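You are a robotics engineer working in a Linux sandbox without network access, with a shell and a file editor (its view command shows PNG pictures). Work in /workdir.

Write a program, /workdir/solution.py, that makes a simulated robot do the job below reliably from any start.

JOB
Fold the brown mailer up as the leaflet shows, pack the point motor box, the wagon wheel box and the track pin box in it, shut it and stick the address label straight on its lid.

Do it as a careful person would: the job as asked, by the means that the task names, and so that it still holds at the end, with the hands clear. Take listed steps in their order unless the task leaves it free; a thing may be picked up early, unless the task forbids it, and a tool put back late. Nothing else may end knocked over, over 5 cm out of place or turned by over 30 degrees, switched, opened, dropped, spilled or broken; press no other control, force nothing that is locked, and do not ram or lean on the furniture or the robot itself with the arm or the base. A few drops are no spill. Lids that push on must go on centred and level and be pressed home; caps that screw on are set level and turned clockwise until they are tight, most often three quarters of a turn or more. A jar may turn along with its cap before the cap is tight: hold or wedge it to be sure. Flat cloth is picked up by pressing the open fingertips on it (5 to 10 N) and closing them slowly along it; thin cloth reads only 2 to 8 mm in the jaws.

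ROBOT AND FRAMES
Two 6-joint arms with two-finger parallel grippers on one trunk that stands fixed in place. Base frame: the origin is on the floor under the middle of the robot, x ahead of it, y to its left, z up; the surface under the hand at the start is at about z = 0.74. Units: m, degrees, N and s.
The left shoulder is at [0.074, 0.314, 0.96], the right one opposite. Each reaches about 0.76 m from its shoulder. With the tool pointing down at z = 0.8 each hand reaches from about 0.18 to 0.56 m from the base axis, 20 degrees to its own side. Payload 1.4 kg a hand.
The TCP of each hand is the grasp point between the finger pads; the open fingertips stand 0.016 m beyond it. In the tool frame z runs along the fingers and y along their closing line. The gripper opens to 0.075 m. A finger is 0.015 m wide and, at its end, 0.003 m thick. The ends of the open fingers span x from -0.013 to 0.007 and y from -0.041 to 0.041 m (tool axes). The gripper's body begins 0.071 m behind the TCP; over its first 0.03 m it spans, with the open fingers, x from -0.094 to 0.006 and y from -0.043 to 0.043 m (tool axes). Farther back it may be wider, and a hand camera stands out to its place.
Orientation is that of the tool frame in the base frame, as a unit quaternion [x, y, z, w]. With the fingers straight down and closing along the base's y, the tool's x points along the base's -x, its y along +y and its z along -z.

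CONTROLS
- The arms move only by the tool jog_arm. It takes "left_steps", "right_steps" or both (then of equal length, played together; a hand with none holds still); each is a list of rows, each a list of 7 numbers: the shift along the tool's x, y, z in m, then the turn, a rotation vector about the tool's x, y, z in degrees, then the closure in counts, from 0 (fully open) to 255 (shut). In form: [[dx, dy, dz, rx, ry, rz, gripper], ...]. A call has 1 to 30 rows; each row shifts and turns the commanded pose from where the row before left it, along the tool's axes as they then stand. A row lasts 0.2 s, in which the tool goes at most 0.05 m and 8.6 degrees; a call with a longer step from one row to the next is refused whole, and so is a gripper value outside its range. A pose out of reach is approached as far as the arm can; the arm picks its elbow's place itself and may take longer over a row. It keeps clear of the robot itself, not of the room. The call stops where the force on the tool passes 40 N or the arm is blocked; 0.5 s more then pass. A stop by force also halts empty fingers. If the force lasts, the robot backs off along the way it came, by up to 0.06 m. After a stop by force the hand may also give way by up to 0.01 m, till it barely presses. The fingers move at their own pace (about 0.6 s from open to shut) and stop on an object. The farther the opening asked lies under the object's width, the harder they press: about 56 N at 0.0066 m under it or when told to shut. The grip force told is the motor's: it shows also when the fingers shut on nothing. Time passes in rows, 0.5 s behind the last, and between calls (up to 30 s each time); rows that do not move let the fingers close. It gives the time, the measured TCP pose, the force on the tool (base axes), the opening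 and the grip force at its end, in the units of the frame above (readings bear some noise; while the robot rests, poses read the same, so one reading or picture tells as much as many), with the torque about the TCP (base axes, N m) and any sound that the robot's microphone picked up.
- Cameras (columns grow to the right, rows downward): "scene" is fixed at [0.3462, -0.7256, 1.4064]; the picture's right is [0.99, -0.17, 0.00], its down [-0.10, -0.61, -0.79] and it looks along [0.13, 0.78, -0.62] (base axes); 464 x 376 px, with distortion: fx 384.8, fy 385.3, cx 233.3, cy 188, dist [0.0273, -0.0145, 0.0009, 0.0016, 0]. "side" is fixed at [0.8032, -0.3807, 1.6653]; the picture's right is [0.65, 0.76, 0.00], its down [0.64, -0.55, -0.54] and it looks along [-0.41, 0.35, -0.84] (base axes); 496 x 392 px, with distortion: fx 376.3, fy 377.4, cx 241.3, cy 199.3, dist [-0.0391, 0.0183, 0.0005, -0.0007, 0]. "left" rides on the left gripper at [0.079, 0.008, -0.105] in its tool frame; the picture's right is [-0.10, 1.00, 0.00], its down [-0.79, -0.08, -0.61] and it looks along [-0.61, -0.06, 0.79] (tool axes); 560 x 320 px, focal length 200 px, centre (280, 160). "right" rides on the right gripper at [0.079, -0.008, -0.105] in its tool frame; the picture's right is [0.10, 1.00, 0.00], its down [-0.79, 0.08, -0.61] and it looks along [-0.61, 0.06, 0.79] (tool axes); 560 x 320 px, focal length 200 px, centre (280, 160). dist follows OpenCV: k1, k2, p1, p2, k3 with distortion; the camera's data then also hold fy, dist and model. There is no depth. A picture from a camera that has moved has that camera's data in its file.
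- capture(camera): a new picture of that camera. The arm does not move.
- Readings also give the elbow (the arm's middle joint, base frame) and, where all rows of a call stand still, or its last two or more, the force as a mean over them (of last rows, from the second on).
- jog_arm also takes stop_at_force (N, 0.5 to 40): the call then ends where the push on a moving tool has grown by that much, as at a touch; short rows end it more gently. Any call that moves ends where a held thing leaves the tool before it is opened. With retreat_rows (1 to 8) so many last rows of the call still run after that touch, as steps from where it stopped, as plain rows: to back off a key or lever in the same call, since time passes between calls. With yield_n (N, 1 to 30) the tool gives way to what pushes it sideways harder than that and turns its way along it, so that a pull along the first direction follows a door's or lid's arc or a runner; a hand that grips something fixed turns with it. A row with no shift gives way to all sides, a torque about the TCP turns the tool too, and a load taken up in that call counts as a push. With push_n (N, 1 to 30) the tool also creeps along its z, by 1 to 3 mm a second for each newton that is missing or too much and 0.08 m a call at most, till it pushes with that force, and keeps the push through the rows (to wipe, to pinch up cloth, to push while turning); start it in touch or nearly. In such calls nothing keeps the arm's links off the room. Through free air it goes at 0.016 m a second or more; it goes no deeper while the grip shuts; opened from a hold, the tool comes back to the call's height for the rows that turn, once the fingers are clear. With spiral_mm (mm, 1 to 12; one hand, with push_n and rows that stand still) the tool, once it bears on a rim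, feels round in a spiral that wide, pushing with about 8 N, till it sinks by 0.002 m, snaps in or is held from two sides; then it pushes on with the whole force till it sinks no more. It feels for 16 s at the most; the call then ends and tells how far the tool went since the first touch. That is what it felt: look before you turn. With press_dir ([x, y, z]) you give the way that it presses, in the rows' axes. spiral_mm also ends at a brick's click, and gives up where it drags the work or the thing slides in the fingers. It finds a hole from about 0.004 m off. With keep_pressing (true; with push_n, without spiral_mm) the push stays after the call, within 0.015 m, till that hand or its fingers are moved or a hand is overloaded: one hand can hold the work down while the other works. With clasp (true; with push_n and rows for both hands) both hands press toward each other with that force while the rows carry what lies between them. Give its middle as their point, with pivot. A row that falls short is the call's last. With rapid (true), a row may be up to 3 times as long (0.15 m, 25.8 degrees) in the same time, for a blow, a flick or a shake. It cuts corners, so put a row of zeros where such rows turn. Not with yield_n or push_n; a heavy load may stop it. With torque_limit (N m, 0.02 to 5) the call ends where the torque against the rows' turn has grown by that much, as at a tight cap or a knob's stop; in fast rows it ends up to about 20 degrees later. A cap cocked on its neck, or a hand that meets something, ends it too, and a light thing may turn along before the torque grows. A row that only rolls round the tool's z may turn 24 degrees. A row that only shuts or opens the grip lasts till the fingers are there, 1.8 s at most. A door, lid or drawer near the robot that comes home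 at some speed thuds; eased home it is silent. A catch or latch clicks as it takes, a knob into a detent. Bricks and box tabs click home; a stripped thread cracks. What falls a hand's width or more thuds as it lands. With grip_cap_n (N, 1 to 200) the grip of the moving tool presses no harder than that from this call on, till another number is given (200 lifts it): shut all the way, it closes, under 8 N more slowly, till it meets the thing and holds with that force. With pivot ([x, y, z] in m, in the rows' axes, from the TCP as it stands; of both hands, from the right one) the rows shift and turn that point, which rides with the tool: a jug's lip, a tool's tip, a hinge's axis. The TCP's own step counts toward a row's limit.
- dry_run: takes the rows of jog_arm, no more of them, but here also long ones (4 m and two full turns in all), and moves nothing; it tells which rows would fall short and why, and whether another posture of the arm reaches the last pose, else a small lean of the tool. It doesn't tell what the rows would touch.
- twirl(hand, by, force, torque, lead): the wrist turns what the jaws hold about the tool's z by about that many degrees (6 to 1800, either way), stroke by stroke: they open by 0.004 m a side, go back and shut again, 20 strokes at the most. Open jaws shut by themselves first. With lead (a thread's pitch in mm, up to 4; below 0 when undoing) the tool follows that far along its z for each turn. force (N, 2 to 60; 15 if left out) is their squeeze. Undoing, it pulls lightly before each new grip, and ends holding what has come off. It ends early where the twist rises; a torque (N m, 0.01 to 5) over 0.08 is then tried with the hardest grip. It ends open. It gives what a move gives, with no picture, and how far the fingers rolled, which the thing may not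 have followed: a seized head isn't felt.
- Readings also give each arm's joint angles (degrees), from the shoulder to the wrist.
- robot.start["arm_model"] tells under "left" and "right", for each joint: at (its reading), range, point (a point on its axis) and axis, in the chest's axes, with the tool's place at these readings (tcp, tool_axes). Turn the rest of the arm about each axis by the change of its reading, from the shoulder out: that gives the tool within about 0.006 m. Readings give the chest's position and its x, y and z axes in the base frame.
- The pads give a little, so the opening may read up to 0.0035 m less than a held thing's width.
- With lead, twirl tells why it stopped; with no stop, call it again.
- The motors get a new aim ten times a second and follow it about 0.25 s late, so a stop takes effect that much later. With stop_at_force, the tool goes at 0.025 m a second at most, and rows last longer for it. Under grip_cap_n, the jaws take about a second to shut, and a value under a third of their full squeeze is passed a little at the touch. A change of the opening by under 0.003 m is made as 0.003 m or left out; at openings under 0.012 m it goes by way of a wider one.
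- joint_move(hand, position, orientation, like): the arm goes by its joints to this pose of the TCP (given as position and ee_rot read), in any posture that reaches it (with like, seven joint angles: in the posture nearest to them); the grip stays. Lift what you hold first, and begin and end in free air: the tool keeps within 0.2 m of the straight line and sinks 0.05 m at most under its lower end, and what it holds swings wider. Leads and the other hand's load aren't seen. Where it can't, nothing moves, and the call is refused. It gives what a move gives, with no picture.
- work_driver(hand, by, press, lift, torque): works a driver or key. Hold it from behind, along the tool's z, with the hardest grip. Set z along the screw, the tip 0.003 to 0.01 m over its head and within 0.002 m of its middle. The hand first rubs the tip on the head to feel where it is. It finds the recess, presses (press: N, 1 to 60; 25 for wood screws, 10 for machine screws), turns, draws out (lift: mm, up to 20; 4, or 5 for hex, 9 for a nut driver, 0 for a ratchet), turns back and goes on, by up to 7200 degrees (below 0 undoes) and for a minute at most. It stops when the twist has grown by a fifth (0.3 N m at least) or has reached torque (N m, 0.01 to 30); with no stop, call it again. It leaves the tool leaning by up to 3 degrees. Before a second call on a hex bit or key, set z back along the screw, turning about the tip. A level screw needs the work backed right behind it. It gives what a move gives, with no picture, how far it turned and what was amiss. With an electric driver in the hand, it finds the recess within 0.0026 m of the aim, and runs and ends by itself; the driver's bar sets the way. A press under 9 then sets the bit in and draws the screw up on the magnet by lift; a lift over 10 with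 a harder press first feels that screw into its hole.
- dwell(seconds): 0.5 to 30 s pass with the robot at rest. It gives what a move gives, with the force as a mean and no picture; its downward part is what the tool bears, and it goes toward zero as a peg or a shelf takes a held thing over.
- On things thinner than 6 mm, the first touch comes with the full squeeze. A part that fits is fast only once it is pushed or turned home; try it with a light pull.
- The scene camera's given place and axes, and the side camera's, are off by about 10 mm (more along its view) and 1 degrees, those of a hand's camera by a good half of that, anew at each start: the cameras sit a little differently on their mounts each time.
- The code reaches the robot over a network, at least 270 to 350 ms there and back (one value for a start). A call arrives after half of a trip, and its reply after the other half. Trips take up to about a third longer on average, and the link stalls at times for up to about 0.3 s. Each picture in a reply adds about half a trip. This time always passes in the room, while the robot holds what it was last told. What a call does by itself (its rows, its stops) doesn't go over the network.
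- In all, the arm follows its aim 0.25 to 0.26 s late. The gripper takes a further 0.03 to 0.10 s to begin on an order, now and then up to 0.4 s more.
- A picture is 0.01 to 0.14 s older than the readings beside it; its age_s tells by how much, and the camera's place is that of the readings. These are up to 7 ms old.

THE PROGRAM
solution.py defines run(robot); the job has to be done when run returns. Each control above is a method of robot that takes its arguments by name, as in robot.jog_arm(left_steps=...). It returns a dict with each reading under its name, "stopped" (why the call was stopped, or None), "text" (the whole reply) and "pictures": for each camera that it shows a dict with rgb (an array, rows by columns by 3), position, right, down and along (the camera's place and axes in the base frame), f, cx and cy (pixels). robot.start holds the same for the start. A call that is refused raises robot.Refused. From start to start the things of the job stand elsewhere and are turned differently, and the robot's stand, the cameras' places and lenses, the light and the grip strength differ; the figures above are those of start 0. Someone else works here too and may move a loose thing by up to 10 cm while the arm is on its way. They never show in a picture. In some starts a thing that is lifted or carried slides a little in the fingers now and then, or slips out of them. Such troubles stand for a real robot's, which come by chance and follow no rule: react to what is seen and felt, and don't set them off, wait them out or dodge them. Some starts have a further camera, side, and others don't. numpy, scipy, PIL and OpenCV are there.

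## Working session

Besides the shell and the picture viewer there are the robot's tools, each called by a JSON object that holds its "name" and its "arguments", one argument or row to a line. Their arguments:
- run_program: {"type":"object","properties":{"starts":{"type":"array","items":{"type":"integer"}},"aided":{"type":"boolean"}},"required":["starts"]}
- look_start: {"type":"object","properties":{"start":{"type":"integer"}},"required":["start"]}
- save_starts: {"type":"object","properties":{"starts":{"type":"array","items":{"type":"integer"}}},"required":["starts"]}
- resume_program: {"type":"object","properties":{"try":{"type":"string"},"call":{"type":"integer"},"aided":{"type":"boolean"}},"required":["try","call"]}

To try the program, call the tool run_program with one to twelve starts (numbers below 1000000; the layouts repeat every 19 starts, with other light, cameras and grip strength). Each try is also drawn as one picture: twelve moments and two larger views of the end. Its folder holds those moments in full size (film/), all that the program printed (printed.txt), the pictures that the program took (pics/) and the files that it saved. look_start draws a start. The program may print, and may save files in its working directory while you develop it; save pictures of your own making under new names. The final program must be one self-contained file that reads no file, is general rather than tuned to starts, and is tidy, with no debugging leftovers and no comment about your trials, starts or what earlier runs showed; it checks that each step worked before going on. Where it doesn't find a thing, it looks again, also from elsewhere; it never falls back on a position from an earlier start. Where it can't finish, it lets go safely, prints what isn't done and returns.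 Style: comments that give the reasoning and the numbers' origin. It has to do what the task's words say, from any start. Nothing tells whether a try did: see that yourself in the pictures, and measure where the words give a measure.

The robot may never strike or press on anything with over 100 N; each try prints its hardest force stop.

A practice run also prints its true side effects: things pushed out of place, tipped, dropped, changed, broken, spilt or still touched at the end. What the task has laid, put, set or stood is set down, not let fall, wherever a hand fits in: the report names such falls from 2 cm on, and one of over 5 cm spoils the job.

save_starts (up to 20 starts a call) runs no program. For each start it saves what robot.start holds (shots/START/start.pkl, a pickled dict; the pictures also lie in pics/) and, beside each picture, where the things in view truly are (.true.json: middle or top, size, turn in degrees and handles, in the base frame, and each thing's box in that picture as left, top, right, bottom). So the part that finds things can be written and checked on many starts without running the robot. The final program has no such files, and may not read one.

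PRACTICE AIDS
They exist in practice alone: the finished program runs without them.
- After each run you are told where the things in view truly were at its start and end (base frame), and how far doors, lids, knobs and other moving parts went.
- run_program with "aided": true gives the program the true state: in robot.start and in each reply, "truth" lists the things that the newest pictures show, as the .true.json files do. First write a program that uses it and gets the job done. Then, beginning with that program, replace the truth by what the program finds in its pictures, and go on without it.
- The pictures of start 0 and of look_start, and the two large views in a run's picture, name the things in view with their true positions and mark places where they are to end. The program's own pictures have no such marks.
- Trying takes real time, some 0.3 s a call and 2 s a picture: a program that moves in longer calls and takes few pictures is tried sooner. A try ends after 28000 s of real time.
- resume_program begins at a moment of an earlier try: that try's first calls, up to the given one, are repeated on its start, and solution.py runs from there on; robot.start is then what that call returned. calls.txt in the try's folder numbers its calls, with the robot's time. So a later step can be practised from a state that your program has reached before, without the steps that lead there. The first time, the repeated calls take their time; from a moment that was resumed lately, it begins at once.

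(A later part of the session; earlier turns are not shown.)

```bash
cd /workdir && cat src/g_tray.py; cat solution.py
```

```text
# ---------------------------------------------------------------- folding the tray

FINGERS_ON_CARD = tuple("fingers " + name for name in PANELS)


def between_frames(start, goal):
    count = 2 + int(abs(yaw_of(goal) - yaw_of(start)) / 6)
    return [between(start, goal, t) for t in np.linspace(0, 1, count)[1:]]


def shift_mailer(job, choose, move):
    """Bring the mailer to the place that `choose` picks, by the given way of moving it."""
    def check():
        job.see()
        return np.linalg.norm(gap(job.frame, choose()) * (1, 1, 1, 1, 1, 3)) < 9

    if choose() is not job.frame:
        job.insist("moving the mailer", lambda: move(job, choose()), check)


def slide(job, goal):
    """Move the blank with a fingertip of each hand pressed on a side wall, which still lies flat."""
    rig = job.rig

    def stance(hand, x, forward, facing):
        k = SIDE[hand]
        return lambda z, frame: tool(carry(frame, (x, k * 128, z)), (forward, -12 * k), -facing * k)

    def choose(hand):
        options = [stance(hand, *choice) for choice in product((0, 25, -25, 45), (12, 0, -10, 25), (0, 40, 80, 110))]
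        return job.feasible(hand, [(s, [(s(16, m.frame), m) for m in (job.mailer, Mailer(goal, job.angles))]) for s in options], 0)

    def key(hand, z, frame=None):
        return stances[hand](z, job.frame if frame is None else frame)

    stances = {hand: choose(hand) for hand in HANDS}
    for hand in HANDS:
        job.approach(hand, lambda: key(hand, 16), 0)
        job.busy.add(hand)
    for hand in HANDS:
        rig.touch(hand, key(hand, CARD + 1), force=7)
    # The soft wrists trail by up to 30 mm, so the commands are led on until the readings have arrived.
    lead = {hand: (arm.true(arm.aim_q) - key(hand, CARD + 1))[:3, 3] * UP for hand, arm in job.arms.items()}
    frames = between_frames(job.frame, goal)
    for _ in range(3):
        rig.both({hand: [pose(lead[hand]) @ key(hand, CARD + 1, frame) for frame in frames] for hand in HANDS}, 60)
        miss = {hand: (carry(key(hand, CARD + 1, goal), TIP) - carry(job.arms[hand].now(), TIP)) * (1, 1, 0) for hand in HANDS}
        if max(map(np.linalg.norm, miss.values())) < 2.5:
            break
        lead, frames = {hand: lead[hand] + miss[hand] for hand in HANDS}, [goal]
    job.mailer = Mailer(goal, job.angles)
    rig.both({hand: [arm.now(), raised(arm.now(), 25)] for hand, arm in job.arms.items()}, 100)
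    job.busy.clear()


class Flap:
    """A panel that is raised off the table: a frame on its crease, the side (y) that it lies to, and its width."""

    def __init__(self, job, name, hand, x, y, yaw, side, width):
        self.job, self.name, self.hand, self.side, self.width = job, name, hand, side, width
        self.on_mailer = level(x, y, yaw, 0)

    @property
    def crease(self):
        return self.job.frame @ self.on_mailer

    def key(self, out, z, lean, pitch, on):
        """The hand across the crease, leaning outward, with its point `on` so far out and up."""
        return self.crease @ fork((0, self.side * out, z), -self.side * lean, pitch, 0, on)


def nip(job, flap, pitch=0.0, top=28.0):
    """Give a flat flap its first few degrees.

    No finger gets under card that lies on the table. So one fingertip stands hard on the crease,
    the other is squeezed against the cut edge, and the hand rocks about the first.
    """
    rig, hand, k, r = job.rig, flap.hand, flap.side, flap.width
    arm, opening = job.arms[hand], min(r + 3, OPEN)
    outer, inner = TIP + (0, k * opening / 2, 0), TIP - (0, k * (opening / 2 + 1.5), 0)
    edge = np.array([np.interp(pitch, (0, 3), (0, 5)), 0, 0])       # pitched, the tip stands on its corner

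    job.approach(hand, lambda: flap.key(r + 6, 12, 6, pitch, outer), opening)
    rig.touch(hand, flap.key(r + 6, 0, 6, pitch, outer + edge), outer + edge)
    rig.go(hand, flap.key(r + 6, 0.5, 6, pitch, outer + edge), flap.key(r - 1.5, 0.5, 6, pitch, outer + edge), speed=20, on=outer)
    stance = flap.key(r - 1, 0, np.degrees(CARD / opening), pitch, outer + edge)
    rig.go(hand, arm.pressing(stance, -8 * UP, TIP), arm.pressing(stance, -24 * UP, 0.8 * inner + 0.2 * outer), speed=25)
    for less in (6, 9, 12, 15):     # beyond about 8 N the inner tip would slip
        rig.grasp(hand, opening - less)
        if arm.squeeze > 4.5:
            break

    def rocked(angle):
        T = about(carry(stance, inner), flap.crease[:3, 0], k * angle) @ stance
        return arm.pressing(T, -np.interp(angle, (0, 14), (24, 14)) * UP, inner)

    rig.go(hand, *map(rocked, np.linspace(0, top, 4)[1:]), speed=25, on=inner, slack=25)
    rig.go(hand, rocked(0.4 * top), speed=25, on=inner, slack=25)
    rig.grasp(hand, min(opening + 4, OPEN))
    here, away = arm.now(), k * flap.crease[:3, 1]
    rig.go(hand, here, pose(4 * away + 6 * UP) @ here, pose(6 * away + 25 * UP) @ here, speed=40, slack=25)
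    job.see(hand, [flap.name], [{flap.name: a} for a in (0, 8)], doubt=1.2)


def fold_key(flap, angle, top, opening, lean, pitches):
    """The hand whose outer pad carries the flap at this angle, on the way from where it rests to `top`."""
    r = flap.width
    depth = np.clip((r * sind(flap.job.angles[flap.name]) - 1) / cosd(lean), 6, 14)
    # At first the flap's edge rests on the pad; once the flap is steeper than the finger, the tip bears on its face.
    steep = angle > 90 - lean
    out = r - np.interp(angle, (90 - lean, 110 - lean), (depth, max(depth, 13))) if steep else r
    return flap.key(out * cosd(angle) + CARD / 2 * sind(angle), out * sind(angle) + CARD / 2 * (1 - cosd(angle)),
                    np.interp(angle, (90 - lean, max(top, 100)), (lean, 0)), np.interp(angle, (20, 110), pitches),
                    TIP + (0, flap.side * opening / 2, 0 if steep else -depth))


def fold(job, flap, top, spots, opening, force, pitches=(0, 0)):
    """Get a finger under a flap that stands a little off the table, and bend it over to `top`; the other hand holds."""
    rig, hand, k, arm = job.rig, flap.hand, flap.side, job.arms[flap.hand]
    pad, start = TIP + (0, k * opening / 2, 0), max(job.angles[flap.name], np.degrees(5.8 / flap.width))

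    def outside(lean, out, up):
        return pose(k * out * flap.crease[:3, 1] + up * UP) @ fold_key(flap, start, top, opening, lean, pitches)

    def pushed(angle, force):
        push = (0, -k * (force * sind(angle) + cosd(angle) * (angle < 60)), force * cosd(angle))
        return arm.pressing(key(angle), flap.crease[:3, :3] @ push, pad)

    def key(angle):
        return fold_key(flap, angle, top, opening, lean, pitches)

    lean = job.feasible(hand, [(a, [(outside(a, 14, 0), job.mailer)]) for a in (28, 24, 20, 15)], opening, FINGERS_ON_CARD)
    job.hold(other_hand(hand), spots, 18, [key(a) for a in (60, 110, top)], [{flap.name: a} for a in (90, 120, top)])
    job.approach(hand, lambda: outside(lean, 14, 12), opening)
    rig.go(hand, outside(lean, 10, 0), speed=50, on=pad)
    rig.settle(hand)
    rig.go(hand, outside(lean, 0, 0), speed=50, on=pad)
    rig.go(hand, *(pushed(a, force) for a in np.linspace(start, top, 2 + int((top - start) / 14))[1:]), speed=60, on=pad)
    for _ in range(3):
        rig.go(hand, pose(carry(key(top), pad) - carry(arm.now(), pad)) @ arm.true(arm.aim_q), speed=30, on=pad)
    rig.go(hand, *(pushed(a, 0) for a in np.linspace(top, kept(top) - 15, 5)), speed=80, on=pad)
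    job.expect({flap.name: kept(top)})
    rig.go(hand, pose(5 * k * flap.crease[:3, 1] + 40 * UP) @ arm.true(arm.aim_q), slack=20)
    job.lift(other_hand(hand))


def kept(peak):
    """The angle that this card keeps after a crease has been bent to `peak`; the rest springs back."""
    return 0.6 * (peak - 12)


def stand_up(job, flap, wanted, least, others=(), **how):
    """Nip and overbend a flat flap until it stands by itself at about the wanted angle."""
    name, tops = flap.name, [12 + wanted / 0.6]

    def act():
        if job.angles[name] < 4:
            nip(job, flap)
        if job.angles[name] > 65:
            tops.append(min(tops[-1] + (wanted - job.angles[name]) / 0.6, 172))
        if job.angles[name] >= 4:
            fold(job, flap, tops[-1], **how)

    def check():
        guesses = [{name: a, **dict.fromkeys(others, b)} for a, b in ((0, 0), (8, 0), (30, 0), (55, 0), (80, 0), (88, -15), (88, -35))]
        job.see(flap.hand, [name, *others], guesses, least=2, doubt=2.5)
        return job.angles[name] >= least

    job.insist(f"folding the {name} panel", act, check, 6)


def ear_flap(job, hand):
    return Flap(job, hand + " back ear", hand, 87, SIDE[hand] * EAR_Y, 0, SIDE[hand], 52.1)


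def ear_key(job, back, pitch, at=(95, 36)):
    """The right hand on the upright right back ear, by which the back wall is turned."""
    ear = unfold({"back": back, "right back ear": 90})["right back ear"]
    return job.frame @ fork(carry(ear, (at[0], -EAR_Y - at[1], CARD / 2)), 0, pitch, 0, (3, 0, 7))


def stroke(job, peak, at=(95, 36)):
    """Pinch the ear and pitch the hand with it: the grip is rigid, so the wall turns and the floor stays down.

    The wall gets as near to `peak` as the hand's pitch allows. Returns the poses by the wall's angle, and that angle.
    """
    rig, start = job.rig, job.angles["back"]

    def pitch(angle, choices):
        options = [(p, [(withdrawn(ear_key(job, angle, p, at), d), job.mailer.folded({"back": angle})) for d in (0, 10)]) for p in choices]
        return job.feasible("right", options, 10, ("fingers right back ear", "fingers back", "fingers right outer"), 5)

    last = pitch(peak, range(55, 20, -3))
    first = pitch(start, np.arange(max(last - peak + start, -24), 30, 3))
    peak = min(peak, start + last - first)

    def key(angle):
        return ear_key(job, angle, first + angle - start, at)

    job.approach("right", lambda: withdrawn(key(start), 35), 22, creases=["back"] if start else [])
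    start = job.angles["back"]
    rig.go("right", key(start))
    rig.settle("right")
    rig.pinch("right", 0.8, 4.5)
    job.busy.add("right")
    rig.go("right", *(raised(key(a), -1) for a in np.linspace(start, peak, 8)[1:]), speed=50)
    job.expect({"back": peak})
    return key, peak


def raise_back(job):
    """Bend the back wall until it rests at over 33 degrees: less, and the lid's weight would tip the blank."""
    def act():
        key, peak = stroke(job, 97)
        rest = 24 + 0.48 * (peak - 59)      # less than card keeps, for the lid hangs on it
        job.rig.go("right", *(raised(key(a), -1) for a in np.linspace(peak, rest, 5)[1:]), speed=50)
        job.expect({"back": rest})
        job.release("right", 16, 35)

    def check():
        job.see("right", ["back"], [{"back": a} for a in (0, 12, 24, 36)], least=2, doubt=1)
        return job.angles["back"] > 36

    job.insist("raising the back wall", act, check, 6)


def front_ear_key(job, hand, angle, out=37.0):
    """From above on a front ear, with the camera toward its crease, so that the last joint turns it."""
    k = SIDE[hand]
    ear = job.mailer.folded({hand + " front ear": angle}).panel(hand + " front ear")
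    return ear @ astride((-HALF_X - 47, k * (EAR_Y + out), CARD / 2), (1, 0, 0), (0, -k, 0))


def turn_front_ear(job, hand):
    rig, name, k = job.rig, hand + " front ear", SIDE[hand]

    def key(angle):
        return front_ear_key(job, hand, angle)

    def act():
        # The wrist does not turn as far back as the ear stands, so the closing jaws first gather the ear in.
        options = [(a, [(key(a), job.mailer)]) for a in max(job.angles[name], 0) + np.arange(0, 45, 4)]
        first, top = 4 + job.feasible(hand, options, 12, FINGERS_ON_CARD), 162

        def over():
            return pose(carry(front_ear_key(job, hand, job.angles[name], 34), TIP) - carry(key(first), TIP)) @ key(first)

        job.hold(other_hand(hand), [(0, -k * 130), (20, -k * 140)], 16, [key(a) for a in (first, 60, 110, 140, top)])
        job.approach(hand, lambda: withdrawn(over(), 45), 50, creases=[name], doubt=4)
        rig.go(hand, over(), (key(first), 12), speed=50)
        rig.pinch(hand, 0.8, 4.5)
        rig.go(hand, *map(key, np.linspace(first, top, 13)[1:]))
        rig.wait(1)
        rig.go(hand, *map(key, np.linspace(top, 90, 7)[1:]))
        job.expect({name: 90})
        job.release(hand)
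        job.lift(other_hand(hand))

    def check():
        job.see(hand, [name, "front"], [{name: a} for a in (-30, 0, 30, 60, 90)], least=2)
        return job.angles[name] > 82

    job.insist(f"turning the {name} in", act, check)


def drag(job, goal):
    """Move the mailer by its upright front wall."""
    def key():
        return job.mailer.panel("front") @ astride((-HALF_X - 48, 24, CARD / 2), (1, 0, 0), (0, 1, 0))

    job.approach("left", lambda: withdrawn(key(), 45), 30)
    job.rig.go("left", key())
    job.rig.pinch("left", 0.8, 4.5)
    carry_along(job, "left", key, goal)
    job.release("left", 20)


def carry_along(job, hand, key, goal):
    keys = []
    for frame in between_frames(job.frame, goal):
        job.mailer = Mailer(frame, job.angles)
        keys.append(key())
    job.rig.go(hand, *keys, speed=70)
    job.rig.settle(hand, 1.5)


def fold_ends(job):
    """Front and back walls up and the four ears in."""
    nips = [(ear_flap(job, hand).key(58, 0, 28, 0, TIP + (0, k * 27, 0)), 55) for hand, k in SIDE.items()]
    nips = [(inverse(job.frame) @ T, w) for T, w in nips]
    shift_mailer(job, lambda: job.station((345, 0, 0), (25, 45, 7), hands=nips), slide)
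    for hand, k in SIDE.items():
        stand_up(job, ear_flap(job, hand), 90, 82, spots=[(90, -k * 45), (40, -k * 50), (30, -k * 125)], opening=50, force=2)
    yield "ears"
    raise_back(job)
    shift_mailer(job, lambda: job.station((430, 0, 0), (12, 45, 7), [{"back": 33}], front=138), slide)
    yield "back"
    hand = "left" if job.frame[1, 3] > -5 else "right"
    k = SIDE[hand]
    stand_up(job, Flap(job, "front", hand, -HALF_X, 30 * k, -90 * k, -k, 72.6), 88.5, 86, [h + " front ear" for h in HANDS],
             spots=[(10, -55 * k), (25, -55 * k), (25, -40 * k)], opening=30, force=2.5, pitches=(10, 36))
    yield "front"
    for hand in HANDS:
        turn_front_ear(job, hand)
    yield "twisted"
import os; os.environ['OPENBLAS_NUM_THREADS']='1'
import sys; sys.path.insert(0,'/workdir')
import h as H
from h import *
cv2.setNumThreads(1)
def body(job):
    survey(job); log('res',job.rig.dbg.max(),len(job.rig.dbg)); import t29; log(t29.report(job,H.B.T)); yield 'cal'
    yield from fold_ends(job)
def run(robot): runner(robot,body)
```

```bash
cd /workdir && cat h.py; ./sl 74 40
```

```text
"""dev harness for the real program"""
import glob, pickle, time, os, sys, traceback, types, copyreg, json
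lib=types.ModuleType('lib'); sys.modules['lib']=lib
_src=os.path.join(os.getcwd(),'src') if os.path.isdir('src') else '/workdir/src'
for _f in sorted(glob.glob(_src+'/*.py')): exec(compile(open(_f).read(),_f,'exec'),lib.__dict__)
from lib import *
np.set_printoptions(precision=1,suppress=True,linewidth=200)
TN={'front wall':'front','back wall':'back','lid':'lid','tuck flap':'tuck','tuck':'tuck','lid tuck':'tuck'}
for _h in HANDS: TN.update({f'{_h} front ear':f'{_h} front ear',f'{_h} back ear':f'{_h} back ear',f'{_h} outer wall':f'{_h} outer',f'{_h} wall top':f'{_h} top',f'{_h} inner wall':f'{_h} inner',f'{_h} lid wing':f'{_h} wing'})
short=lambda n:''.join(w[0] for w in n.split()[:-1]).upper()+n.split()[-1]
def tight(r,lim=12): return ' '.join(f'{k}={v:.0f}' for k,v in sorted(r.items(),key=lambda x:x[1]) if v<lim).replace('fingers ','f:')
def _vstate(v):
    d={k:x for k,x in v.__dict__.items() if k not in('smooth','even','red','blue','light','dbg')}
    d['rgb']=cv2.imencode('.png',v.rgb)[1]; d['hidden']=cv2.imencode('.png',v.hidden)[1]; return d
def _vset(v,d):
    v.__dict__.update(d); v.rgb=cv2.imdecode(v.rgb,1); v.hidden=cv2.imdecode(v.hidden,0); v.smooth=cv2.GaussianBlur(v.rgb.astype(np.float32),(0,0),0.7); v.balance(v.grey)
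View.__getstate__=_vstate; View.__setstate__=_vset
def _tset(t,d):
    b,*r=other_things(); t.__dict__.update({x.name:x for x in b+r}[d['name']].__dict__); t.__dict__.update(d)
Thing.__getstate__=lambda t:{k:x for k,x in t.__dict__.items() if k not in('likeness','template','solid','region','yaws')}; Thing.__setstate__=_tset
Rig.__getstate__=lambda r:{k:x for k,x in r.__dict__.items() if k not in('robot',)}|{'reply':{k:x for k,x in r.reply.items() if k not in('pictures','truth')}}
class Rec:
    def __init__(s,robot,n=0):
        s.r=robot; s.start=robot.start; s.Refused=robot.Refused; s.f=open('log.txt','w'); s.n=n; s.T={}; s.vf=open('views.pkl','wb'); s.t0=time.time(); s.eat(robot.start)
    def eat(s,r):
        for t in r.get('truth',[]): s.T[t['name'].replace('brown mailer ','')]=dict(t,n=s.n)
    def __getattr__(s,n):
        if n.startswith('__'): raise AttributeError(n)
        def f(**k):
            r=getattr(s.r,n)(**k); s.n+=1
            if n=='capture': s.eat(r)
            if r.get('stopped'): s.p('   STOP',s.n,r['stopped'][:110])
            for key in r:
                if 'sound' in key or 'hear' in key or 'reach' in key: s.p('   NOTE',s.n,key[:30],str(r[key])[:80])
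            return r
        return f
    def p(s,*a): print(*[round(float(x),1) if isinstance(x,(float,np.floating)) else x for x in a],file=s.f,flush=True)
    def true_angles(s,since=-1): return {TN[n]:t['now'] for n,t in s.T.items() if 'now' in t and t['n']>since and n in TN}
    def true_frame(s,n='brown mailer',a=90):
        m=s.T.get(n); return m and level(m['centre'][0]*1000,m['centre'][1]*1000,m['yaw']+a,TABLE if n=='brown mailer' else m['centre'][2]*1000)
B=None
def log(*a): B.p(*a) if B else print(*a)
lib.log=log
_look=Rig.look
def look(rig,c):
    v=_look(rig,c); v.grey=rig.greys[c]
    if B: v.n=B.n; pickle.dump(('view',B.n,v,B.T),B.vf); B.vf.flush()
    return v
Rig.look=look
_see=Job.see
def see(job,first=None,creases=(),*a,**k):
    if not B: return _see(job,first,creases,*a,**k)
    n=B.n; pickle.dump(('see',n,job.mailer,(first,creases,a,k)),B.vf); who=sys._getframe(1).f_code.co_name; F0=job.frame
    try: f=_see(job,first,creases,*a,**k)
    except Trouble: log(f'[{B.n}] {who} LOST',{short(c):round(x) for c,x in B.true_angles(n).items() if abs(x-job.angles[c])>5}); raise
    A=B.true_angles(n); F=B.true_frame(); d=gap(F0,job.frame)[[0,1,5]]
    out=' '.join(f"{short(c)}={job.angles[c]:.0f}"+(f"/{A[c]:.0f}" if c in A else '') for c in CREASES if c in creases or c in A and abs(A[c]-job.angles[c])>5)
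    log(f'[{B.n}] {who} {B.n-n}v {f.share:.2f}/{f.met}','moved%s'%d if abs(d).max()>2.5 else '','e%s'%gap(F,job.frame)[[0,1,5]].round() if F is not None else '',('TILT%s'%B.T['brown mailer']['tilt'] if F is not None and B.T['brown mailer']['tilt']>1 else ''),out)
    return f
Job.see=see
def check(job,tag):
    pickle.dump((B.n,job,B.T),open(f'ck_{tag}.pkl','wb')); log('CHECK',tag,B.n,f'{time.time()-B.t0:.0f}s cpu{time.process_time():.0f}',job.frame[:2,3].round(),round(yaw_of(job.frame)))
def runner(robot,body,ck=None):
    global B,JOB
    B=Rec(robot)
    if ck: B.n,job,B.T=pickle.load(open(ck,'rb')); job.rig.robot=B
    else: job=Job(B)
    JOB=job
    try:
        for tag in body(job) or (): check(job,tag)
    except Exception: log(traceback.format_exc()[-900:])
    finally: pickle.dump((B.n,job,B.T),open('ck_last.pkl','wb'))
def records(d):
    f=open(d+'/views.pkl','rb')
    while True:
        try: yield pickle.load(f)
        except EOFError: return
def bright(v,k=1): return cv2.resize((255*(v.rgb/255.)**0.75).astype(np.uint8),None,fx=k,fy=k,interpolation=cv2.INTER_CUBIC)
def sheet(ims,cols=2,path='/workdir/v/a.png'):
    H,W=max(i.shape[0] for i in ims),max(i.shape[1] for i in ims); ims=[np.pad(i,((0,H-i.shape[0]),(0,W-i.shape[1]),(0,0))) for i in ims]
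    while len(ims)%cols: ims.append(0*ims[0])
    cv2.imwrite(path,np.vstack([np.hstack(ims[i:i+cols]) for i in range(0,len(ims),cols)])[...,::-1])
def dbg(v,k=1):
    im=bright(v,k)
    if hasattr(v,'dbg'):
      for t,o,ok,uv,n in zip(*v.dbg): cv2.circle(im,tuple(int(c) for c in (uv+n*o*ok+.5)*k),1 if k>1 else 0,[(0,255,255),(0,255,0),(255,0,255)][t] if ok and abs(o)<1 else (255,0,0),-1)
    return im[::-1,::-1] if v.hand else im
def tframe(T,n='brown mailer',a=90):
    m=T[n]; return level(m['centre'][0]*1000,m['centre'][1]*1000,m['yaw']+a,TABLE if n=='brown mailer' else m['centre'][2]*1000)
lib.print=lambda *a: log('  !!',*a)
SPY=set()
_play=Rig.play
def play(rig,paths,*a,**k):
    r=_play(rig,paths,*a,**k); f=sys._getframe(1)
    while f.f_code.co_filename.endswith('b_arm.py'):
        if f.f_code.co_name in('settle','bear'): return r
        f=f.f_back
    if B and f.f_code.co_qualname.split('.<')[0] in SPY:
        h=next(iter(paths)); arm=rig.arms[h]; n=B.n; rig.look(h); A=B.true_angles(n); ch={c:x for c,x in A.items() if abs(x-LAST.get(c,0))>1.5}; LAST.update(ch)
        log(f'     {n} L{f.f_lineno} {h[0]}',carry(inverse(JOB.frame)@arm.now(),TIP).round(),arm.force.round(),f'w{arm.opening:.0f} g{arm.squeeze:.0f}',' '.join(f'{short(c)}={x:.0f}' for c,x in ch.items()))
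    return r
LAST={}; Rig.play=play
_touch=Rig.touch
def touch(rig,h,*a,**k):
    e=_touch(rig,h,*a,**k)
    if abs(e)>1.5: log('   touch',h,e,rig.arms[h].force.round())
    return e
Rig.touch=touch
class DryRobot:
    class Refused(Exception): pass
def dry(s,body,d=None,lim=6):
    """kinematic dry run from a calibrated job"""
    job=pickle.load(open(d,'rb'))[1] if d else layout(s); rig=job.rig; rig.robot=DryRobot; rig.robot.start=pickle.load(open(f'/workdir/shots/{s%19}/start.pkl','rb')); worst={}
    def fake(paths,*a,**k):
        f=sys._getframe(1)
        while f.f_code.co_filename.endswith('b_arm.py'): f=f.f_back
        for i in range(max(map(len,paths.values()))):
            for h,p in paths.items():
                a=rig.arms[h]; a.q,a.grip=p[min(i,len(p)-1)]; a.aim_q=a.q; a.opening=a.grip; a.command=a.read=a.chain(a.q)[0]; a.force=np.zeros(3); a.squeeze=9
            if i%2==0:
              for h in paths:
                for n,v in job.room(h,rig.arms[h].q,rig.arms[h].grip).items():
                    if n!='fingers table' and n not in FINGERS_ON_CARD and v<lim and not(n in PANELS and h in job.busy and f.f_code.co_qualname.split('.')[0] in('raise_back','slide')): key=f.f_code.co_qualname.split('.<')[0]+':'+h[0]+':'+n; worst[key]=min(v,worst.get(key,99))
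    def fsee(first=None,creases=(),guesses=({},),**k):
        if sys._getframe(1).f_code.co_name=='nip': job.expect(guesses[-1])
        if 'left front ear' in creases and 'right front ear' in creases and job.angles['front']>80: job.expect({'left front ear':-30,'right front ear':-30})
    rig.play=fake; rig.wait=rig.bear=lambda *a,**k:None; rig.touch=lambda h,T,*a,**k:rig.go(h,T); rig.pinch=lambda h,*a:rig.grasp(h,0); job.see=fsee; out=[]
    try:
        for tag in body(job): out.append(f'{tag}({job.frame[0,3]:.0f},{job.frame[1,3]:.0f},{yaw_of(job.frame):.0f})')
    except Exception as e: out.append(traceback.format_exc()[-400:] if not isinstance(e,Defeat) else 'DEFEAT '+str(e))
    print(s,' '.join(out),'|',tight(worst,lim),flush=True); return job
def layout(s):
    import lay2; return lay2.make(s)
== 074_start19
[58] check 1v 0.98/226 moved[8.9 0.7 1.1] e[-7. -1. -1.]  
[61] approach 1v 0.96/141  e[-6. -1. -1.]  
[75] nip 4v 0.90/917  e[-5. -1. -1.]  LBear=9/10
[78] approach 1v 0.93/128  e[-5. -3. -1.]  
   touch right 4.3 [-0. -2. 16.]
[86] approach 1v 0.88/163  e[-5. -1. -1.]  
[102] check 2v 0.90/332  e[-5. -1. -1.]  LBear=75/93
[105] approach 1v 0.70/99  e[-6. -3. -1.]  LBear=75/93
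   touch right 2.5 [ 2. -2. 17.]
[112] approach 1v 0.85/142  e[-5. -2. -1.]  LBear=75/93
[128] check 2v 0.93/356  e[-5. -1. -1.]  LBear=79/101
[131] approach 1v 0.70/100 moved[-0.6 -3.1  0.6] e[-6. -4. -0.]  LBear=79/101
   touch right 1.9 [ 1. -2. 17.]
[137] approach 1v 0.84/142  e[-4. -2. -1.]  LBear=79/101
[154] check 2v 0.92/349  e[-5. -1. -1.]  LBear=79/103
[157] approach 1v 0.69/98 moved[-0.6 -2.9  0.6] e[-5. -3. -0.]  LBear=79/103
   touch right 2.2 [ 0. -2. 16.]
[165] approach 1v 0.83/139  e[-5. -2. -1.]  LBear=79/103
[182] check 2v 0.94/353  e[-5. -1. -1.]  LBear=79/104
[185] approach 1v 0.68/97 moved[-0.3 -3.4  0.7] e[-5. -5. -0.]  LBear=79/104
   touch right 1.5 [ 0. -2. 16.]
[193] approach 1v 0.83/138  e[-4. -3. -1.]  LBear=79/104
[209] check 2v 0.92/346  e[-5. -1. -1.]  LBear=79/104
[212] approach 1v 0.69/97 moved[-0.4 -3.5  0.8] e[-5. -5. -0.]  LBear=79/104
   touch right 1.5 [-0. -3. 17.]
[220] approach 1v 0.83/139  e[-5. -3. -1.]  LBear=79/104
[236] check 2v 0.95/360  e[-5. -1. -0.]  LBear=79/104
Traceback (most recent call last):
  File "/workdir/h.py", line 70, in runner
    for tag in body(job) or (): check(job,tag)
  File "solution.py", line 8, in body
    yield from fold_ends(job)
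  File "/workdir/src/g_tray.py", line 295, in fold_ends
    stand_up(job, ear_flap(job, hand), 90, 82, spots=[(90, -k * 45), (40, -k * 50), (30, -k * 125)], opening=50, force=2)
  File "/workdir/src/g_tray.py", line 171, in stand_up
    job.insist(f"folding the {name} panel", act, check, 6)
  File "/workdir/src/f_job.py", line 214, in insist
    raise Defeat(what)
lib.Defeat: folding the left back ear panel

== 074_start25
[152] nip 4v 0.91/714  e[-4.  4.  1.]  LBear=8/9
[155] approach 1v 0.93/127  e[-5.  2.  2.]  
   touch right 3.2 [-1. -3. 18.]
[163] approach 1v 0.86/159  e[-5.  4.  1.]  
[179] check 2v 0.93/381  e[-4.  4.  1.]  LBear=90/91
[182] approach 1v 0.93/135  e[-5.  2.  2.]  
[199] nip 4v 0.94/854  e[-4.  2.  1.]  RBear=8/9
[202] approach 1v 0.90/140  e[-5.  4.  1.]  
   touch left 5.0 [ 1.  2. 18.]
[211] approach 1v 0.92/183  e[-5.  2.  1.]  
[228] check 2v 0.94/429  e[-4.  2.  1.]  RBear=91/91
CHECK ears 228 268s cpu26 [305. -53.] -6
[231] approach 1v 0.81/120  e[-6.  3.  1.]  
[242] check 2v 0.85/430 moved[ 4.2  0.4 -1. ] e[-5.  3.  1.]  back=30/30
[244] approach 1v 0.78/128  e[-5.  2.  0.]  back=30/30
   NOTE 252 right hand out of reach, appro row 13 (row 13: the arm would meet the robot's body; short by 0.005 m and 5.0 de
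  !! raising the back wall: the move was stopped: right hand out of reach, approached as far as the arm can
   NOTE 254 right hand out of reach, appro row 1 (row 1: the arm would meet the robot's body; short by 0.007 m and 0.0 degr
  !! raising the back wall: the right hand finds no free way to [ 198. -541.  966.]
   NOTE 256 right hand out of reach, appro row 1 (row 1: the arm would meet the robot's body; short by 0.011 m and 0.0 degr
  !! raising the back wall: the right hand finds no free way to [ 198. -541.  966.]
   NOTE 258 right hand out of reach, appro row 1 (row 1: the arm would meet the robot's body; short by 0.01 m and 0.0 degre
  !! raising the back wall: the right hand finds no free way to [ 198. -541.  966.]
   NOTE 260 right hand out of reach, appro row 1 (row 1: the arm would meet the robot's body; short by 0.01 m and 0.0 degre
[265] check 3v 0.67/517 moved[-4.7  3.7 -0. ] e[-12.   4.   1.] TILT31 back=-0
[267] approach 1v 0.86/140 moved[-1.7 -2.6  0.1] e[-14.   1.   1.] TILT31 back=-0/31
[281] check 2v 0.86/434 moved[ 5.1  3.8 -1.5] e[-5.  2.  1.]  back=35/36
Traceback (most recent call last):
  File "/workdir/h.py", line 70, in runner
    for tag in body(job) or (): check(job,tag)
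  File "solution.py", line 8, in body
    yield from fold_ends(job)
  File "/workdir/src/g_tray.py", line 297, in fold_ends
    raise_back(job)
  File "/workdir/src/g_tray.py", line 226, in raise_back
    job.insist("raising the back wall", act, check, 6)
  File "/workdir/src/f_job.py", line 214, in insist
    raise Defeat(what)
lib.Defeat: raising the back wall

== 074_start29
[157] approach 1v 0.89/151  e[4. 4. 0.]  
[172] check 2v 0.83/404 moved[ 2.6  2.9 -0.7] e[6. 4. 1.]  back=23/24
[174] approach 1v 0.71/105  e[5. 3. 1.]  back=23/24
[185] check 2v 0.79/326  e[6. 4. 0.]  back=36/37
[187] approach 1v 0.72/124  e[5. 4. 0.]  
[191] approach 1v 0.74/115  e[7. 3. 0.]  
   touch left 2.2 [-2.  2.  9.]
   touch right 2.1 [-0. -0.  6.]
[202] check 1v 0.79/261  e[8. 4. 1.]  
CHECK back 202 244s cpu23 [430.  -0.] -1
[205] approach 1v 0.95/79  e[6. 4. 1.]  
[221] nip 4v 0.87/908  e[6. 5. 1.]  front=12/11
[224] approach 1v 0.82/146  e[7. 5. 1.]  
   touch right 2.2 [-1. -5. 21.]
[231] approach 1v 0.83/85  e[6. 4. 1.]  
   STOP 245 stopped in row 6 (left hand): the held thing left the tool; the commanded pose is now the measured one
  !! folding the front panel: the move was stopped: stopped in row 6 (left hand): the held thing left the tool; the commanded pose is now the measured one
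[255] check LOST {}
  !! folding the front panel: the mailer is not to be seen in the shape expected
[259] check LOST {}
  !! folding the front panel: the mailer is not to be seen in the shape expected
[263] check LOST {}
  !! folding the front panel: the mailer is not to be seen in the shape expected
[267] check LOST {}
  !! folding the front panel: the mailer is not to be seen in the shape expected
[271] check LOST {}
  !! folding the front panel: the mailer is not to be seen in the shape expected
[275] check LOST {}
  !! folding the front panel: the mailer is not to be seen in the shape expected
  File "solution.py", line 8, in body
    yield from fold_ends(job)
  File "/workdir/src/g_tray.py", line 302, in fold_ends
    stand_up(job, Flap(job, "front", hand, -HALF_X, 30 * k, -90 * k, -k, 72.6), 88.5, 86, [h + " front ear" for h in HANDS],
             spots=[(10, -55 * k), (25, -55 * k), (25, -40 * k)], opening=30, force=2.5, pitches=(10, 36))
  File "/workdir/src/g_tray.py", line 171, in stand_up
    job.insist(f"folding the {name} panel", act, check, 6)
  File "/workdir/src/f_job.py", line 214, in insist
    raise Defeat(what)
lib.Defeat: folding the front panel

== 074_start36
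  !! folding the left back ear panel: the move was stopped: stopped in row 6 (left hand): the force on the tool passed its limit at 45 N (the readings are from after the 
[98] check 2v 0.96/558 moved[14.5 -5.1 -4.3] e[ 0. 11.  2.]  LBear=5/6
[100] approach 1v 0.93/121  e[ 0. 10.  2.]  
   touch right 4.1 [-1. -2. 16.]
[108] approach 1v 0.93/170 moved[ 0.9  2.8 -0.2] e[ 1. 12.  2.]  
  !! folding the left back ear panel: the left hand cannot reach [477.  33. 754.], by 9 mm
[125] check 2v 0.96/557  e[ 1. 12.  2.]  LBear=5/6
[127] approach 1v 0.93/122  e[1. 9. 2.]  
   touch right 4.1 [-1. -2. 15.]
[133] approach 1v 0.93/168 moved[ 0.7  3.3 -0.2] e[ 1. 13.  2.]  
  !! folding the left back ear panel: the left hand cannot reach [477.  32. 754.], by 9 mm
[148] check 2v 0.95/554  e[ 1. 11.  2.]  LBear=5/6
[150] approach 1v 0.93/120  e[0. 9. 2.]  
   touch right 3.9 [ 0. -2. 16.]
[156] approach 1v 0.92/166 moved[ 0.8  3.3 -0.2] e[ 1. 13.  2.]  
  !! folding the left back ear panel: the left hand cannot reach [477.  31. 754.], by 9 mm
[172] check 2v 0.96/558  e[ 1. 11.  2.]  LBear=5/6
[174] approach 1v 0.93/120  e[ 0. 10.  2.]  
   touch right 4.0 [ 0. -1. 17.]
[181] approach 1v 0.91/165 moved[ 1.   2.6 -0.3] e[ 1. 12.  2.]  
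  !! folding the left back ear panel: the left hand cannot reach [477.  30. 754.], by 10 mm
[193] check 2v 0.96/559  e[ 1. 12.  2.]  LBear=5/6
[195] approach 1v 0.94/122  e[ 0. 10.  2.]  
   touch right 4.0 [ 0. -2. 16.]
[203] approach 1v 0.95/172 moved[ 0.9  2.9 -0.2] e[ 1. 13.  2.]  
  !! folding the left back ear panel: the left hand cannot reach [477.  29. 754.], by 10 mm
[215] check 2v 0.96/557  e[ 2. 12.  2.]  LBear=6/6
Traceback (most recent call last):
  File "/workdir/h.py", line 70, in runner
    for tag in body(job) or (): check(job,tag)
  File "solution.py", line 8, in body
    yield from fold_ends(job)
  File "/workdir/src/g_tray.py", line 295, in fold_ends
    stand_up(job, ear_flap(job, hand), 90, 82, spots=[(90, -k * 45), (40, -k * 50), (30, -k * 125)], opening=50, force=2)
  File "/workdir/src/g_tray.py", line 171, in stand_up
    job.insist(f"folding the {name} panel", act, check, 6)
  File "/workdir/src/f_job.py", line 214, in insist
    raise Defeat(what)
lib.Defeat: folding the left back ear panel
```

```bash
cd /workdir && cat src/d_see.py | sed -n 1,215p
```

```text
# ---------------------------------------------------------------- seeing the mailer

def covers(name, points, slack=0.3):
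    """Which of these flat points lie on a panel."""
    outline = PANELS[name][3]
    sides = unit(np.roll(outline, -1, 0) - outline) @ [[0, -1], [1, 0]]
    return (sides @ points.T - (outline * sides).sum(1)[:, None]).max(0) < slack


def rim_points(spacing=5.0):
    """Points along every panel's outline: panel number, flat position, outward normal, and if it is a cut."""
    rows = []
    for k, (name, (parent, _, _, outline)) in enumerate(PANELS.items()):
        joined = [n for n in PANELS if n == parent or PANELS[n][0] == name]
        for a, b in zip(outline, np.roll(outline, -1, 0)):
            length = np.linalg.norm(b - a) - 4      # corners are left out: they blur
            count, along = int(np.ceil(length / spacing)), unit(b - a)
            for i in range(count if length > 1 else 0):
                at, out = a + along * (2 + (i + 0.5) * length / count), np.array([along[1], -along[0]])
                if at[0] > -128 or abs(at[1]) > 13:     # not the front wall's thumb notch
                    rows.append((k, *at, 0, *out, 0, not any(covers(n, (at + out)[None])[0] for n in joined)))
    rows = np.array(rows)
    return rows[:, 0].astype(int), rows[:, 1:4], rows[:, 4:7], rows[:, 7] > 0


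RIM_PANEL, RIM_AT, RIM_OUT, RIM_CUT = rim_points()


def hangs_on(panel, crease):
    return panel == crease or panel is not None and hangs_on(PANELS[panel][0], crease)


MOVED_BY = np.array([[hangs_on(p, c) for c in CREASES] for p in PANELS], float)


class Mailer:
    """Where the mailer is and how far each crease is folded."""

    def __init__(self, frame, angles=None):
        self.frame, self.angles = frame, {**dict.fromkeys(CREASES, 0.0), **(angles or {})}
        self.panels = np.array([frame @ T for T in unfold(self.angles).values()])

    def folded(self, angles):
        return Mailer(self.frame, {**self.angles, **angles})

    def panel(self, name):
        return self.panels[list(PANELS).index(name)]

    def hits(self, eye, points):
        """How far along each ray from the eye through a point it meets each panel: 1 at the point, inf never."""
        out = np.full((len(PANELS), len(points)), np.inf)
        for k, (T, name) in enumerate(zip(self.panels, PANELS)):
            e, ray = carry(inverse(T), eye), (points - eye) @ T[:3, :3]
            for z in (0.3, CARD - 0.3):
                t = (z - e[2]) / np.where(abs(ray[:, 2]) < 1e-9, 1e-9, ray[:, 2])
                out[k] = np.minimum(out[k], np.where(covers(name, e[:2] + t[:, None] * ray[:, :2]) & (t > 0), t, np.inf))
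        return out.T

    def outline_in(self, view):
        """The rim points in sight: index, place, pixel, steps out and along, the cut's width, and the way to card behind."""
        T = self.panels[RIM_PANEL]
        R, eye = T[:, :3, :3], view.pose[:3, 3]
        low = np.einsum("nij,nj->ni", R, RIM_AT) + T[:, :3, 3]
        out, up = np.einsum("nij,nj->ni", R, RIM_OUT), R[:, :, 2]
        # Of a cut's two lines the outline is the far one where the cut faces the camera.
        above, facing = ((eye - low) * up).sum(1) > CARD / 2, ((eye - low) * out).sum(1) > 0
        X = low + up * CARD * (above != facing)[:, None]
        uv = view.pixels(X)
        along = view.pixels(X + np.cross(up, out)) - uv
        normal = unit(along) @ [[0, -1], [1, 0]]
        normal *= np.sign(((view.pixels(X + out) - uv) * normal).sum(1))[:, None]
        band = abs(((view.pixels(low + up * CARD) - view.pixels(low)) * normal).sum(1)) * facing * RIM_CUT
        scale = view.depth(X) / view.f[0]       # mm a pixel
        index = np.flatnonzero((view.depth(X) > 25) & view.shows(uv) & (np.linalg.norm(along, axis=1) * scale > 0.25))
        at, side = X[index], (normal[index] @ view.pose[:3, :2].T) * scale[index, None]
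        inner, outer = np.split(self.hits(eye, np.r_[at - 0.5 * side, at + 3.5 * side]), 2)
        inner[np.arange(len(at)), RIM_PANEL[index]] = np.inf
        distance = np.linalg.norm(at - eye, axis=1)
        clear = (1 - inner.min(1)) * distance < 3.5
        beyond = np.minimum(outer.min(1), 1e6) - 1
        height = (((at + 3.5 * side - eye) * (1 + beyond[:, None]) + eye - low[index]) * up[index]).sum(1)
        beyond = np.where(abs(height - CARD / 2) < 5, 0, beyond * distance)     # card in the same plane makes no edge
        beyond, index = beyond[clear], index[clear]
        band[band < 1.6] = 0        # a narrower cut drowns in the picture's blur
        X = np.where(band[:, None] > 0, low + up * CARD / 2, X)[index]
        return index, X, view.pixels(X), normal[index], along[index], band[index], beyond


def peaks(score):
    """Place of each row's highest value, to a fraction of a sample, and that value."""
    k = np.clip(score.argmax(1), 1, score.shape[1] - 2)
    a, b, c = (score[np.arange(len(k)), k + i] for i in (-1, 0, 1))
    return k + np.clip(0.5 * (a - c) / np.minimum(a - 2 * b + c, -1e-6), -1, 1), b


def card_edges(view, mailer, reach):
    """Look along the normals of the expected outline for the card's edges; says too how many were expected.

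    A cut that faces the camera shows as a dark band, card before anything greyer as a step in
    redness, and card before other card as a step in brightness.
    """
    outline = mailer.outline_in(view)
    keep = (outline[6] > 6) | (outline[5] > 0) & (outline[6] != 0)
    index, X, uv, normal, along, band, beyond = (a[keep] for a in outline)
    if not len(index):
        return index, X, uv, normal, 0
    stride = normal * np.clip(200 / view.depth(X), 1, 3)[:, None]      # close to the lens, look at least `reach` mm far
    line = uv[:, None] + stride[:, None] * np.arange(-reach, reach + 0.01, 0.5)[:, None]

    def colour(offset, spread=(0.0,)):
        at = line + (normal * np.reshape(offset, (-1, 1)))[:, None]
        return sum(view.sample(at + s * along[:, None], view.even) for s in spread) / len(spread)

    def tint(c):
        return np.log(c[..., 0] / c[..., 2])

    flutes = (-2.8, -0.9, 0.9, 2.8)     # mm along the edge, to even out one flute
    inside, outside = colour(-band / 2 - 3), colour(band / 2 + 3)
    near, far = colour(-band / 2 - 1, flutes), colour(band / 2 + 1, flutes)
    # Card is about 0.46 redder than the table by this measure, whatever the light's cast.
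    is_card, stands_out = tint(inside) > 0.22, tint(inside) - tint(outside) > 0.15
    dark = np.log(np.minimum(near[..., 1], far[..., 1]) / colour(0 * band, flutes)[..., 1]) / 0.12
    step = np.log(near[..., 1] / far[..., 1])
    redder = (near - far) @ np.float32([1, 0, -1]) / (0.025 * (near + far)[..., 1])
    score = np.where(band[:, None] > 0, dark * (is_card | (tint(outside) > 0.22)),
                     np.where(beyond[:, None] > 1e4, redder * stands_out, abs(step) / 0.12 * (tint(outside) > 0.22)) * is_card)
    at, strength = peaks(score * view.shows(line - 3 * normal[:, None]) * view.shows(line + 3 * normal[:, None]))
    offset = 0.5 * at - reach
    ok = (strength > 1) & (abs(offset) < reach - 0.3)
    view.dbg = (np.where(band > 0, 0, np.where(beyond > 1e4, 1, 2)), offset, ok, uv, stride)
    return index[ok], X[ok], (uv + stride * offset[:, None])[ok], (stride / (stride ** 2).sum(1)[:, None])[ok], len(ok)


def fit_mailer(views, mailer, loose, creases=None, shake=None, reaches=(12, 7, 4, 2.5, 2.5)):
    """Move the model until its outline lies on the card's edges in the views.

    loose: spreads of the frame's six freedoms; creases: spread of each angle that may change;
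    shake: how far each camera may be off (mm, degrees). Returns the model with its support noted.
    """
    creases = creases or {}
    columns = [CREASES.index(c) for c in creases]
    shakes = [shake or ((2.0, 0.6) if view.hand else (1.0, 0.1)) for view in views]
    spread = np.r_[loose, list(creases.values()), np.repeat(shakes, 3)] + 1e-6
    x, first, told = np.zeros(len(spread)), 6 + len(columns), [v.pose for v in views]

    def place():
        frame = pose(mailer.frame[:3, 3] + x[:3], turn(x[3:6]) @ mailer.frame[:3, :3])
        for i, (view, T) in enumerate(zip(views, told)):
            d = x[first + 6 * i:first + 6 * i + 6]
            view.pose = pose(T[:3, 3] + d[:3], turn(d[3:]) @ T[:3, :3])
        return Mailer(frame, {**mailer.angles, **{c: mailer.angles[c] + a for c, a in zip(creases, x[6:])}})

    for reach in reaches:
        model = place()
        found = [card_edges(v, model, reach) for v in views]
        panels = model.panels
        local = [np.einsum("nij,nj->ni", np.linalg.inv(panels)[RIM_PANEL[f[0]]], np.c_[f[1], np.ones(len(f[1]))]) for f in found]
        for _ in range(3):
            model = place()
            panels = model.panels
            rows, misses = [], []
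            for i, (view, (index, _, seen, normal, _)) in enumerate(zip(views, found)):
                X = np.einsum("nij,nj->ni", panels[RIM_PANEL[index]], local[i])[:, :3]
                uv = view.pixels(X)
                pull = np.stack([((view.pixels(X + e) - uv) * normal).sum(1) for e in np.eye(3)], -1)
                J = np.zeros((len(X), len(x)))
                J[:, :3], J[:, 3:6] = pull, np.radians(np.cross(X - model.frame[:3, 3], pull))
                for j, k in enumerate(columns):
                    _, point, axis, _ = PANELS[CREASES[k]]
                    lever = np.cross(X - carry(panels[k + 1], point), pull) @ (panels[k + 1][:3, :3] @ axis)
                    J[:, 6 + j] = np.radians(lever) * MOVED_BY[RIM_PANEL[index], k]
                J[:, first + 6 * i:first + 6 * i + 6] = -np.c_[pull, np.radians(np.cross(X - view.pose[:3, 3], pull))]
                rows.append(J)
                misses.append(((seen - uv) * normal).sum(1))
            J, miss = np.vstack(rows), np.concatenate(misses)
            width = reach / 4       # neighbouring points err alike, hence the generous 2.5 below
            weight = 1 / (1 + (miss / width) ** 2) / (2.5 * width) ** 2
            H = J.T @ (J * weight[:, None]) + np.diag(spread ** -2)
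            x += np.linalg.solve(H, J.T @ (weight * miss) - x / spread ** 2)
    model = place()
    model.cameras = [v.pose for v in views]
    for view, T in zip(views, told):
        view.pose = T
    model.information = H
    model.doubt = dict(zip(("x", "y", "z", "roll", "pitch", "yaw", *creases), np.sqrt(np.diag(np.linalg.inv(H)))))
    model.met = int((abs(miss) < 1).sum())
    expected = sum(f[4] for f in found)
    model.share, model.score = model.met / max(expected, 1), model.met - 0.35 * expected
    return model


# ---------------------------------------------------------------- calibration

def finger_edges(opening):
    """Points on the fingers' outline, its direction there, and the way out in the picture."""
    rows = []
    for s in (-1, 1):
        lines = [(0, 1, 8, 1), (1, 2, 12, 1)] + ([(3, 4, 8, -1)] if opening > 55 else [])
        for a, b, count, way in lines:
            for t in np.linspace(0.1, 0.85, count):
                point = FINGER[a] + (FINGER[b] - FINGER[a]) * t + (0, opening / 2, 0)
                rows.append((*point * (1, s, 1), *unit(FINGER[b] - FINGER[a]) * (1, s, 1), way * s, 0))
        rows += [(*(FINGER[0] * (1, 0.6, 1) + (0, opening / 2, 0)) * (1, s, 1), 0, 1, 0, 0, -1)] * 2
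    return np.split(np.array(rows), (3, 6), axis=1)


def finger_offset(arm, views):
    """How far the camera sits off its told place on the hand, from where it sees the dark fingers."""
    lines = []
    for view in views:
        X, along, way = finger_edges(view.opening)
        normal = unit(view.pixels(X + along, arm.lens) - view.pixels(X, arm.lens)) @ [[0, -1], [1, 0]]
        lines.append((view, X, normal * np.sign((normal * way).sum(1))[:, None]))
```

```bash
cd /workdir && head -22 runs/074_start25/log.txt | cut -c1-200; echo; head -12 runs/074_start36/log.txt | cut -c1-200; echo; head -8 runs/074_start19/log.txt | cut -c1-200; echo;  head -24 runs/074_start29/log.txt | cut -c1-200
```

```text
res 0.9 16
M[-4.  3.  1.]| -10   5   2 q0.73| -12   7  -0 q0.73| -12   9   1 q0.68|   2  -7  -0 q0.20| -11   6   2 q0.79| 665  43 -12 q0.76
CHECK cal 37 56s cpu12 [261. -64.] -20
[39] approach 1v 0.89/167  e[-5.  3.  1.]  
[45] approach 1v 0.84/104  e[-5.  2.  1.]  
   touch left 1.6 [0. 2. 8.]
[64] check 4v 0.91/655 moved[-24.4  -9.8 -15.6] e[-6.  1.  1.]  
[67] approach 1v 0.93/149  e[-5.  3.  2.]  
[72] approach 1v 0.94/174  e[-5.  2.  1.]  
   touch left 2.0 [-1.  2.  6.]
   STOP 80 stopped in row 5 (right hand): the force on the tool passed its limit at 42 N (the readings are from after the
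  !! moving the mailer: the move was stopped: stopped in row 5 (right hand): the force on the tool passed its limit at 42 N (the readings are from after the stop); the commanded pose is now the measur
[87] check 1v 0.99/345  e[-4.  3.  1.]  
[89] approach 1v 0.94/148  e[-5.  3.  1.]  
[94] approach 1v 0.96/172  e[-5.  2.  1.]  
   touch left 1.7 [-2.  2.  6.]
   STOP 104 stopped in row 6 (right hand): the force on the tool passed its limit at 42 N (the readings are from after the
  !! moving the mailer: the move was stopped: stopped in row 6 (right hand): the force on the tool passed its limit at 42 N (the readings are from after the stop); the commanded pose is now the measur
[111] check 1v 0.99/345  e[-5.  3.  1.]  
[113] approach 1v 0.94/149  e[-5.  3.  1.]  
[119] approach 1v 0.95/159  e[-5.  2.  1.]  
   touch left 1.9 [-1.  2.  6.]

res 1.1 18
M[ 3. 13.  2.]|  -8  17   3 q0.71|  -9  18   3 q0.71| -10  20   3 q0.68|  15  14   2 q0.53|  -8  18   2 q0.82| 831-129  -9 q0.89
CHECK cal 41 62s cpu14 [ 445. -109.] -14
[43] approach 1v 0.91/146  e[ 4. 14.  2.]  
[49] approach 1v 0.87/163  e[ 3. 12.  2.]  
   touch left 2.4 [0. 1. 6.]
   touch right 1.6 [-1. -1.  6.]
[61] check 1v 0.96/235 moved[16.3 -8.  -4.9] e[-1. 13.  2.]  
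[64] approach 1v 0.89/152  e[-0. 11.  1.]  
[69] approach 1v 0.88/143  e[-0. 10.  2.]  
   touch left 1.8 [-1.  1.  7.]
   touch right 2.3 [ 0. -1.  7.]

res 1.0 16
M[-5. -2. -0.]|   0 -23  -1 q0.41|  -3 -20  -5 q0.46|  -1  -2  -1 q0.77|  -6  -6   1 q0.58|   0  -3  -1 q0.82| 749 -28   1 q0.79
CHECK cal 37 56s cpu12 [376. -17.] 0
[39] approach 1v 0.95/164  e[-5. -2. -0.]  
[45] approach 1v 0.90/141  e[-6. -3. -0.]  
   touch left 1.6 [-0.  1.  5.]
   touch right 2.1 [-2.  0.  7.]
[58] check 1v 0.98/226 moved[8.9 0.7 1.1] e[-7. -1. -1.]  

res 1.1 18
M[8. 5. 1.]|  -4  -6   8 q0.35|   4   9   1 q0.60|   7  10   2 q0.57|  16   4   2 q0.47| 660 282  55 q0.72| 838 -91 -12 q0.87
CHECK cal 41 61s cpu13 [412. -61.] -18
[43] approach 1v 0.91/135  e[7. 5. 1.]  
[49] approach 1v 0.90/165  e[7. 4. 1.]  
[62] check 1v 0.96/268 moved[20.2 -1.3 -6.3] e[4. 4. 1.]  
[65] approach 1v 0.93/129  e[6. 5. 0.]  
[80] nip 4v 0.93/870  e[7. 6. 1.]  LBear=9/10
[83] approach 1v 0.92/134  e[6. 4. 1.]  
   touch right 3.2 [ 0. -2. 18.]
[91] approach 1v 0.85/156 moved[ 0.8  2.5 -0.2] e[7. 6. 1.]  
[107] check 2v 0.89/405  e[7. 4. 1.]  LBear=93/94
[110] approach 1v 0.87/117  e[5. 3. 1.]  
[125] nip 4v 0.91/870 moved[ 0.9  2.5 -0. ] e[6. 3. 1.]  RBear=8/9
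[128] approach 1v 0.83/126  e[6. 3. 1.]  
   touch left 4.2 [ 0.  2. 15.]
[137] approach 1v 0.85/171  e[6. 4. 1.]  
[155] check 2v 0.86/400  e[7. 4. 0.]  RBear=93/94
CHECK ears 155 188s cpu20 [367.  -0.] -6
[157] approach 1v 0.89/151  e[4. 4. 0.]  
[172] check 2v 0.83/404 moved[ 2.6  2.9 -0.7] e[6. 4. 1.]  back=23/24
[174] approach 1v 0.71/105  e[5. 3. 1.]  back=23/24
[185] check 2v 0.79/326  e[6. 4. 0.]  back=36/37
[187] approach 1v 0.72/124  e[5. 4. 0.]  
```

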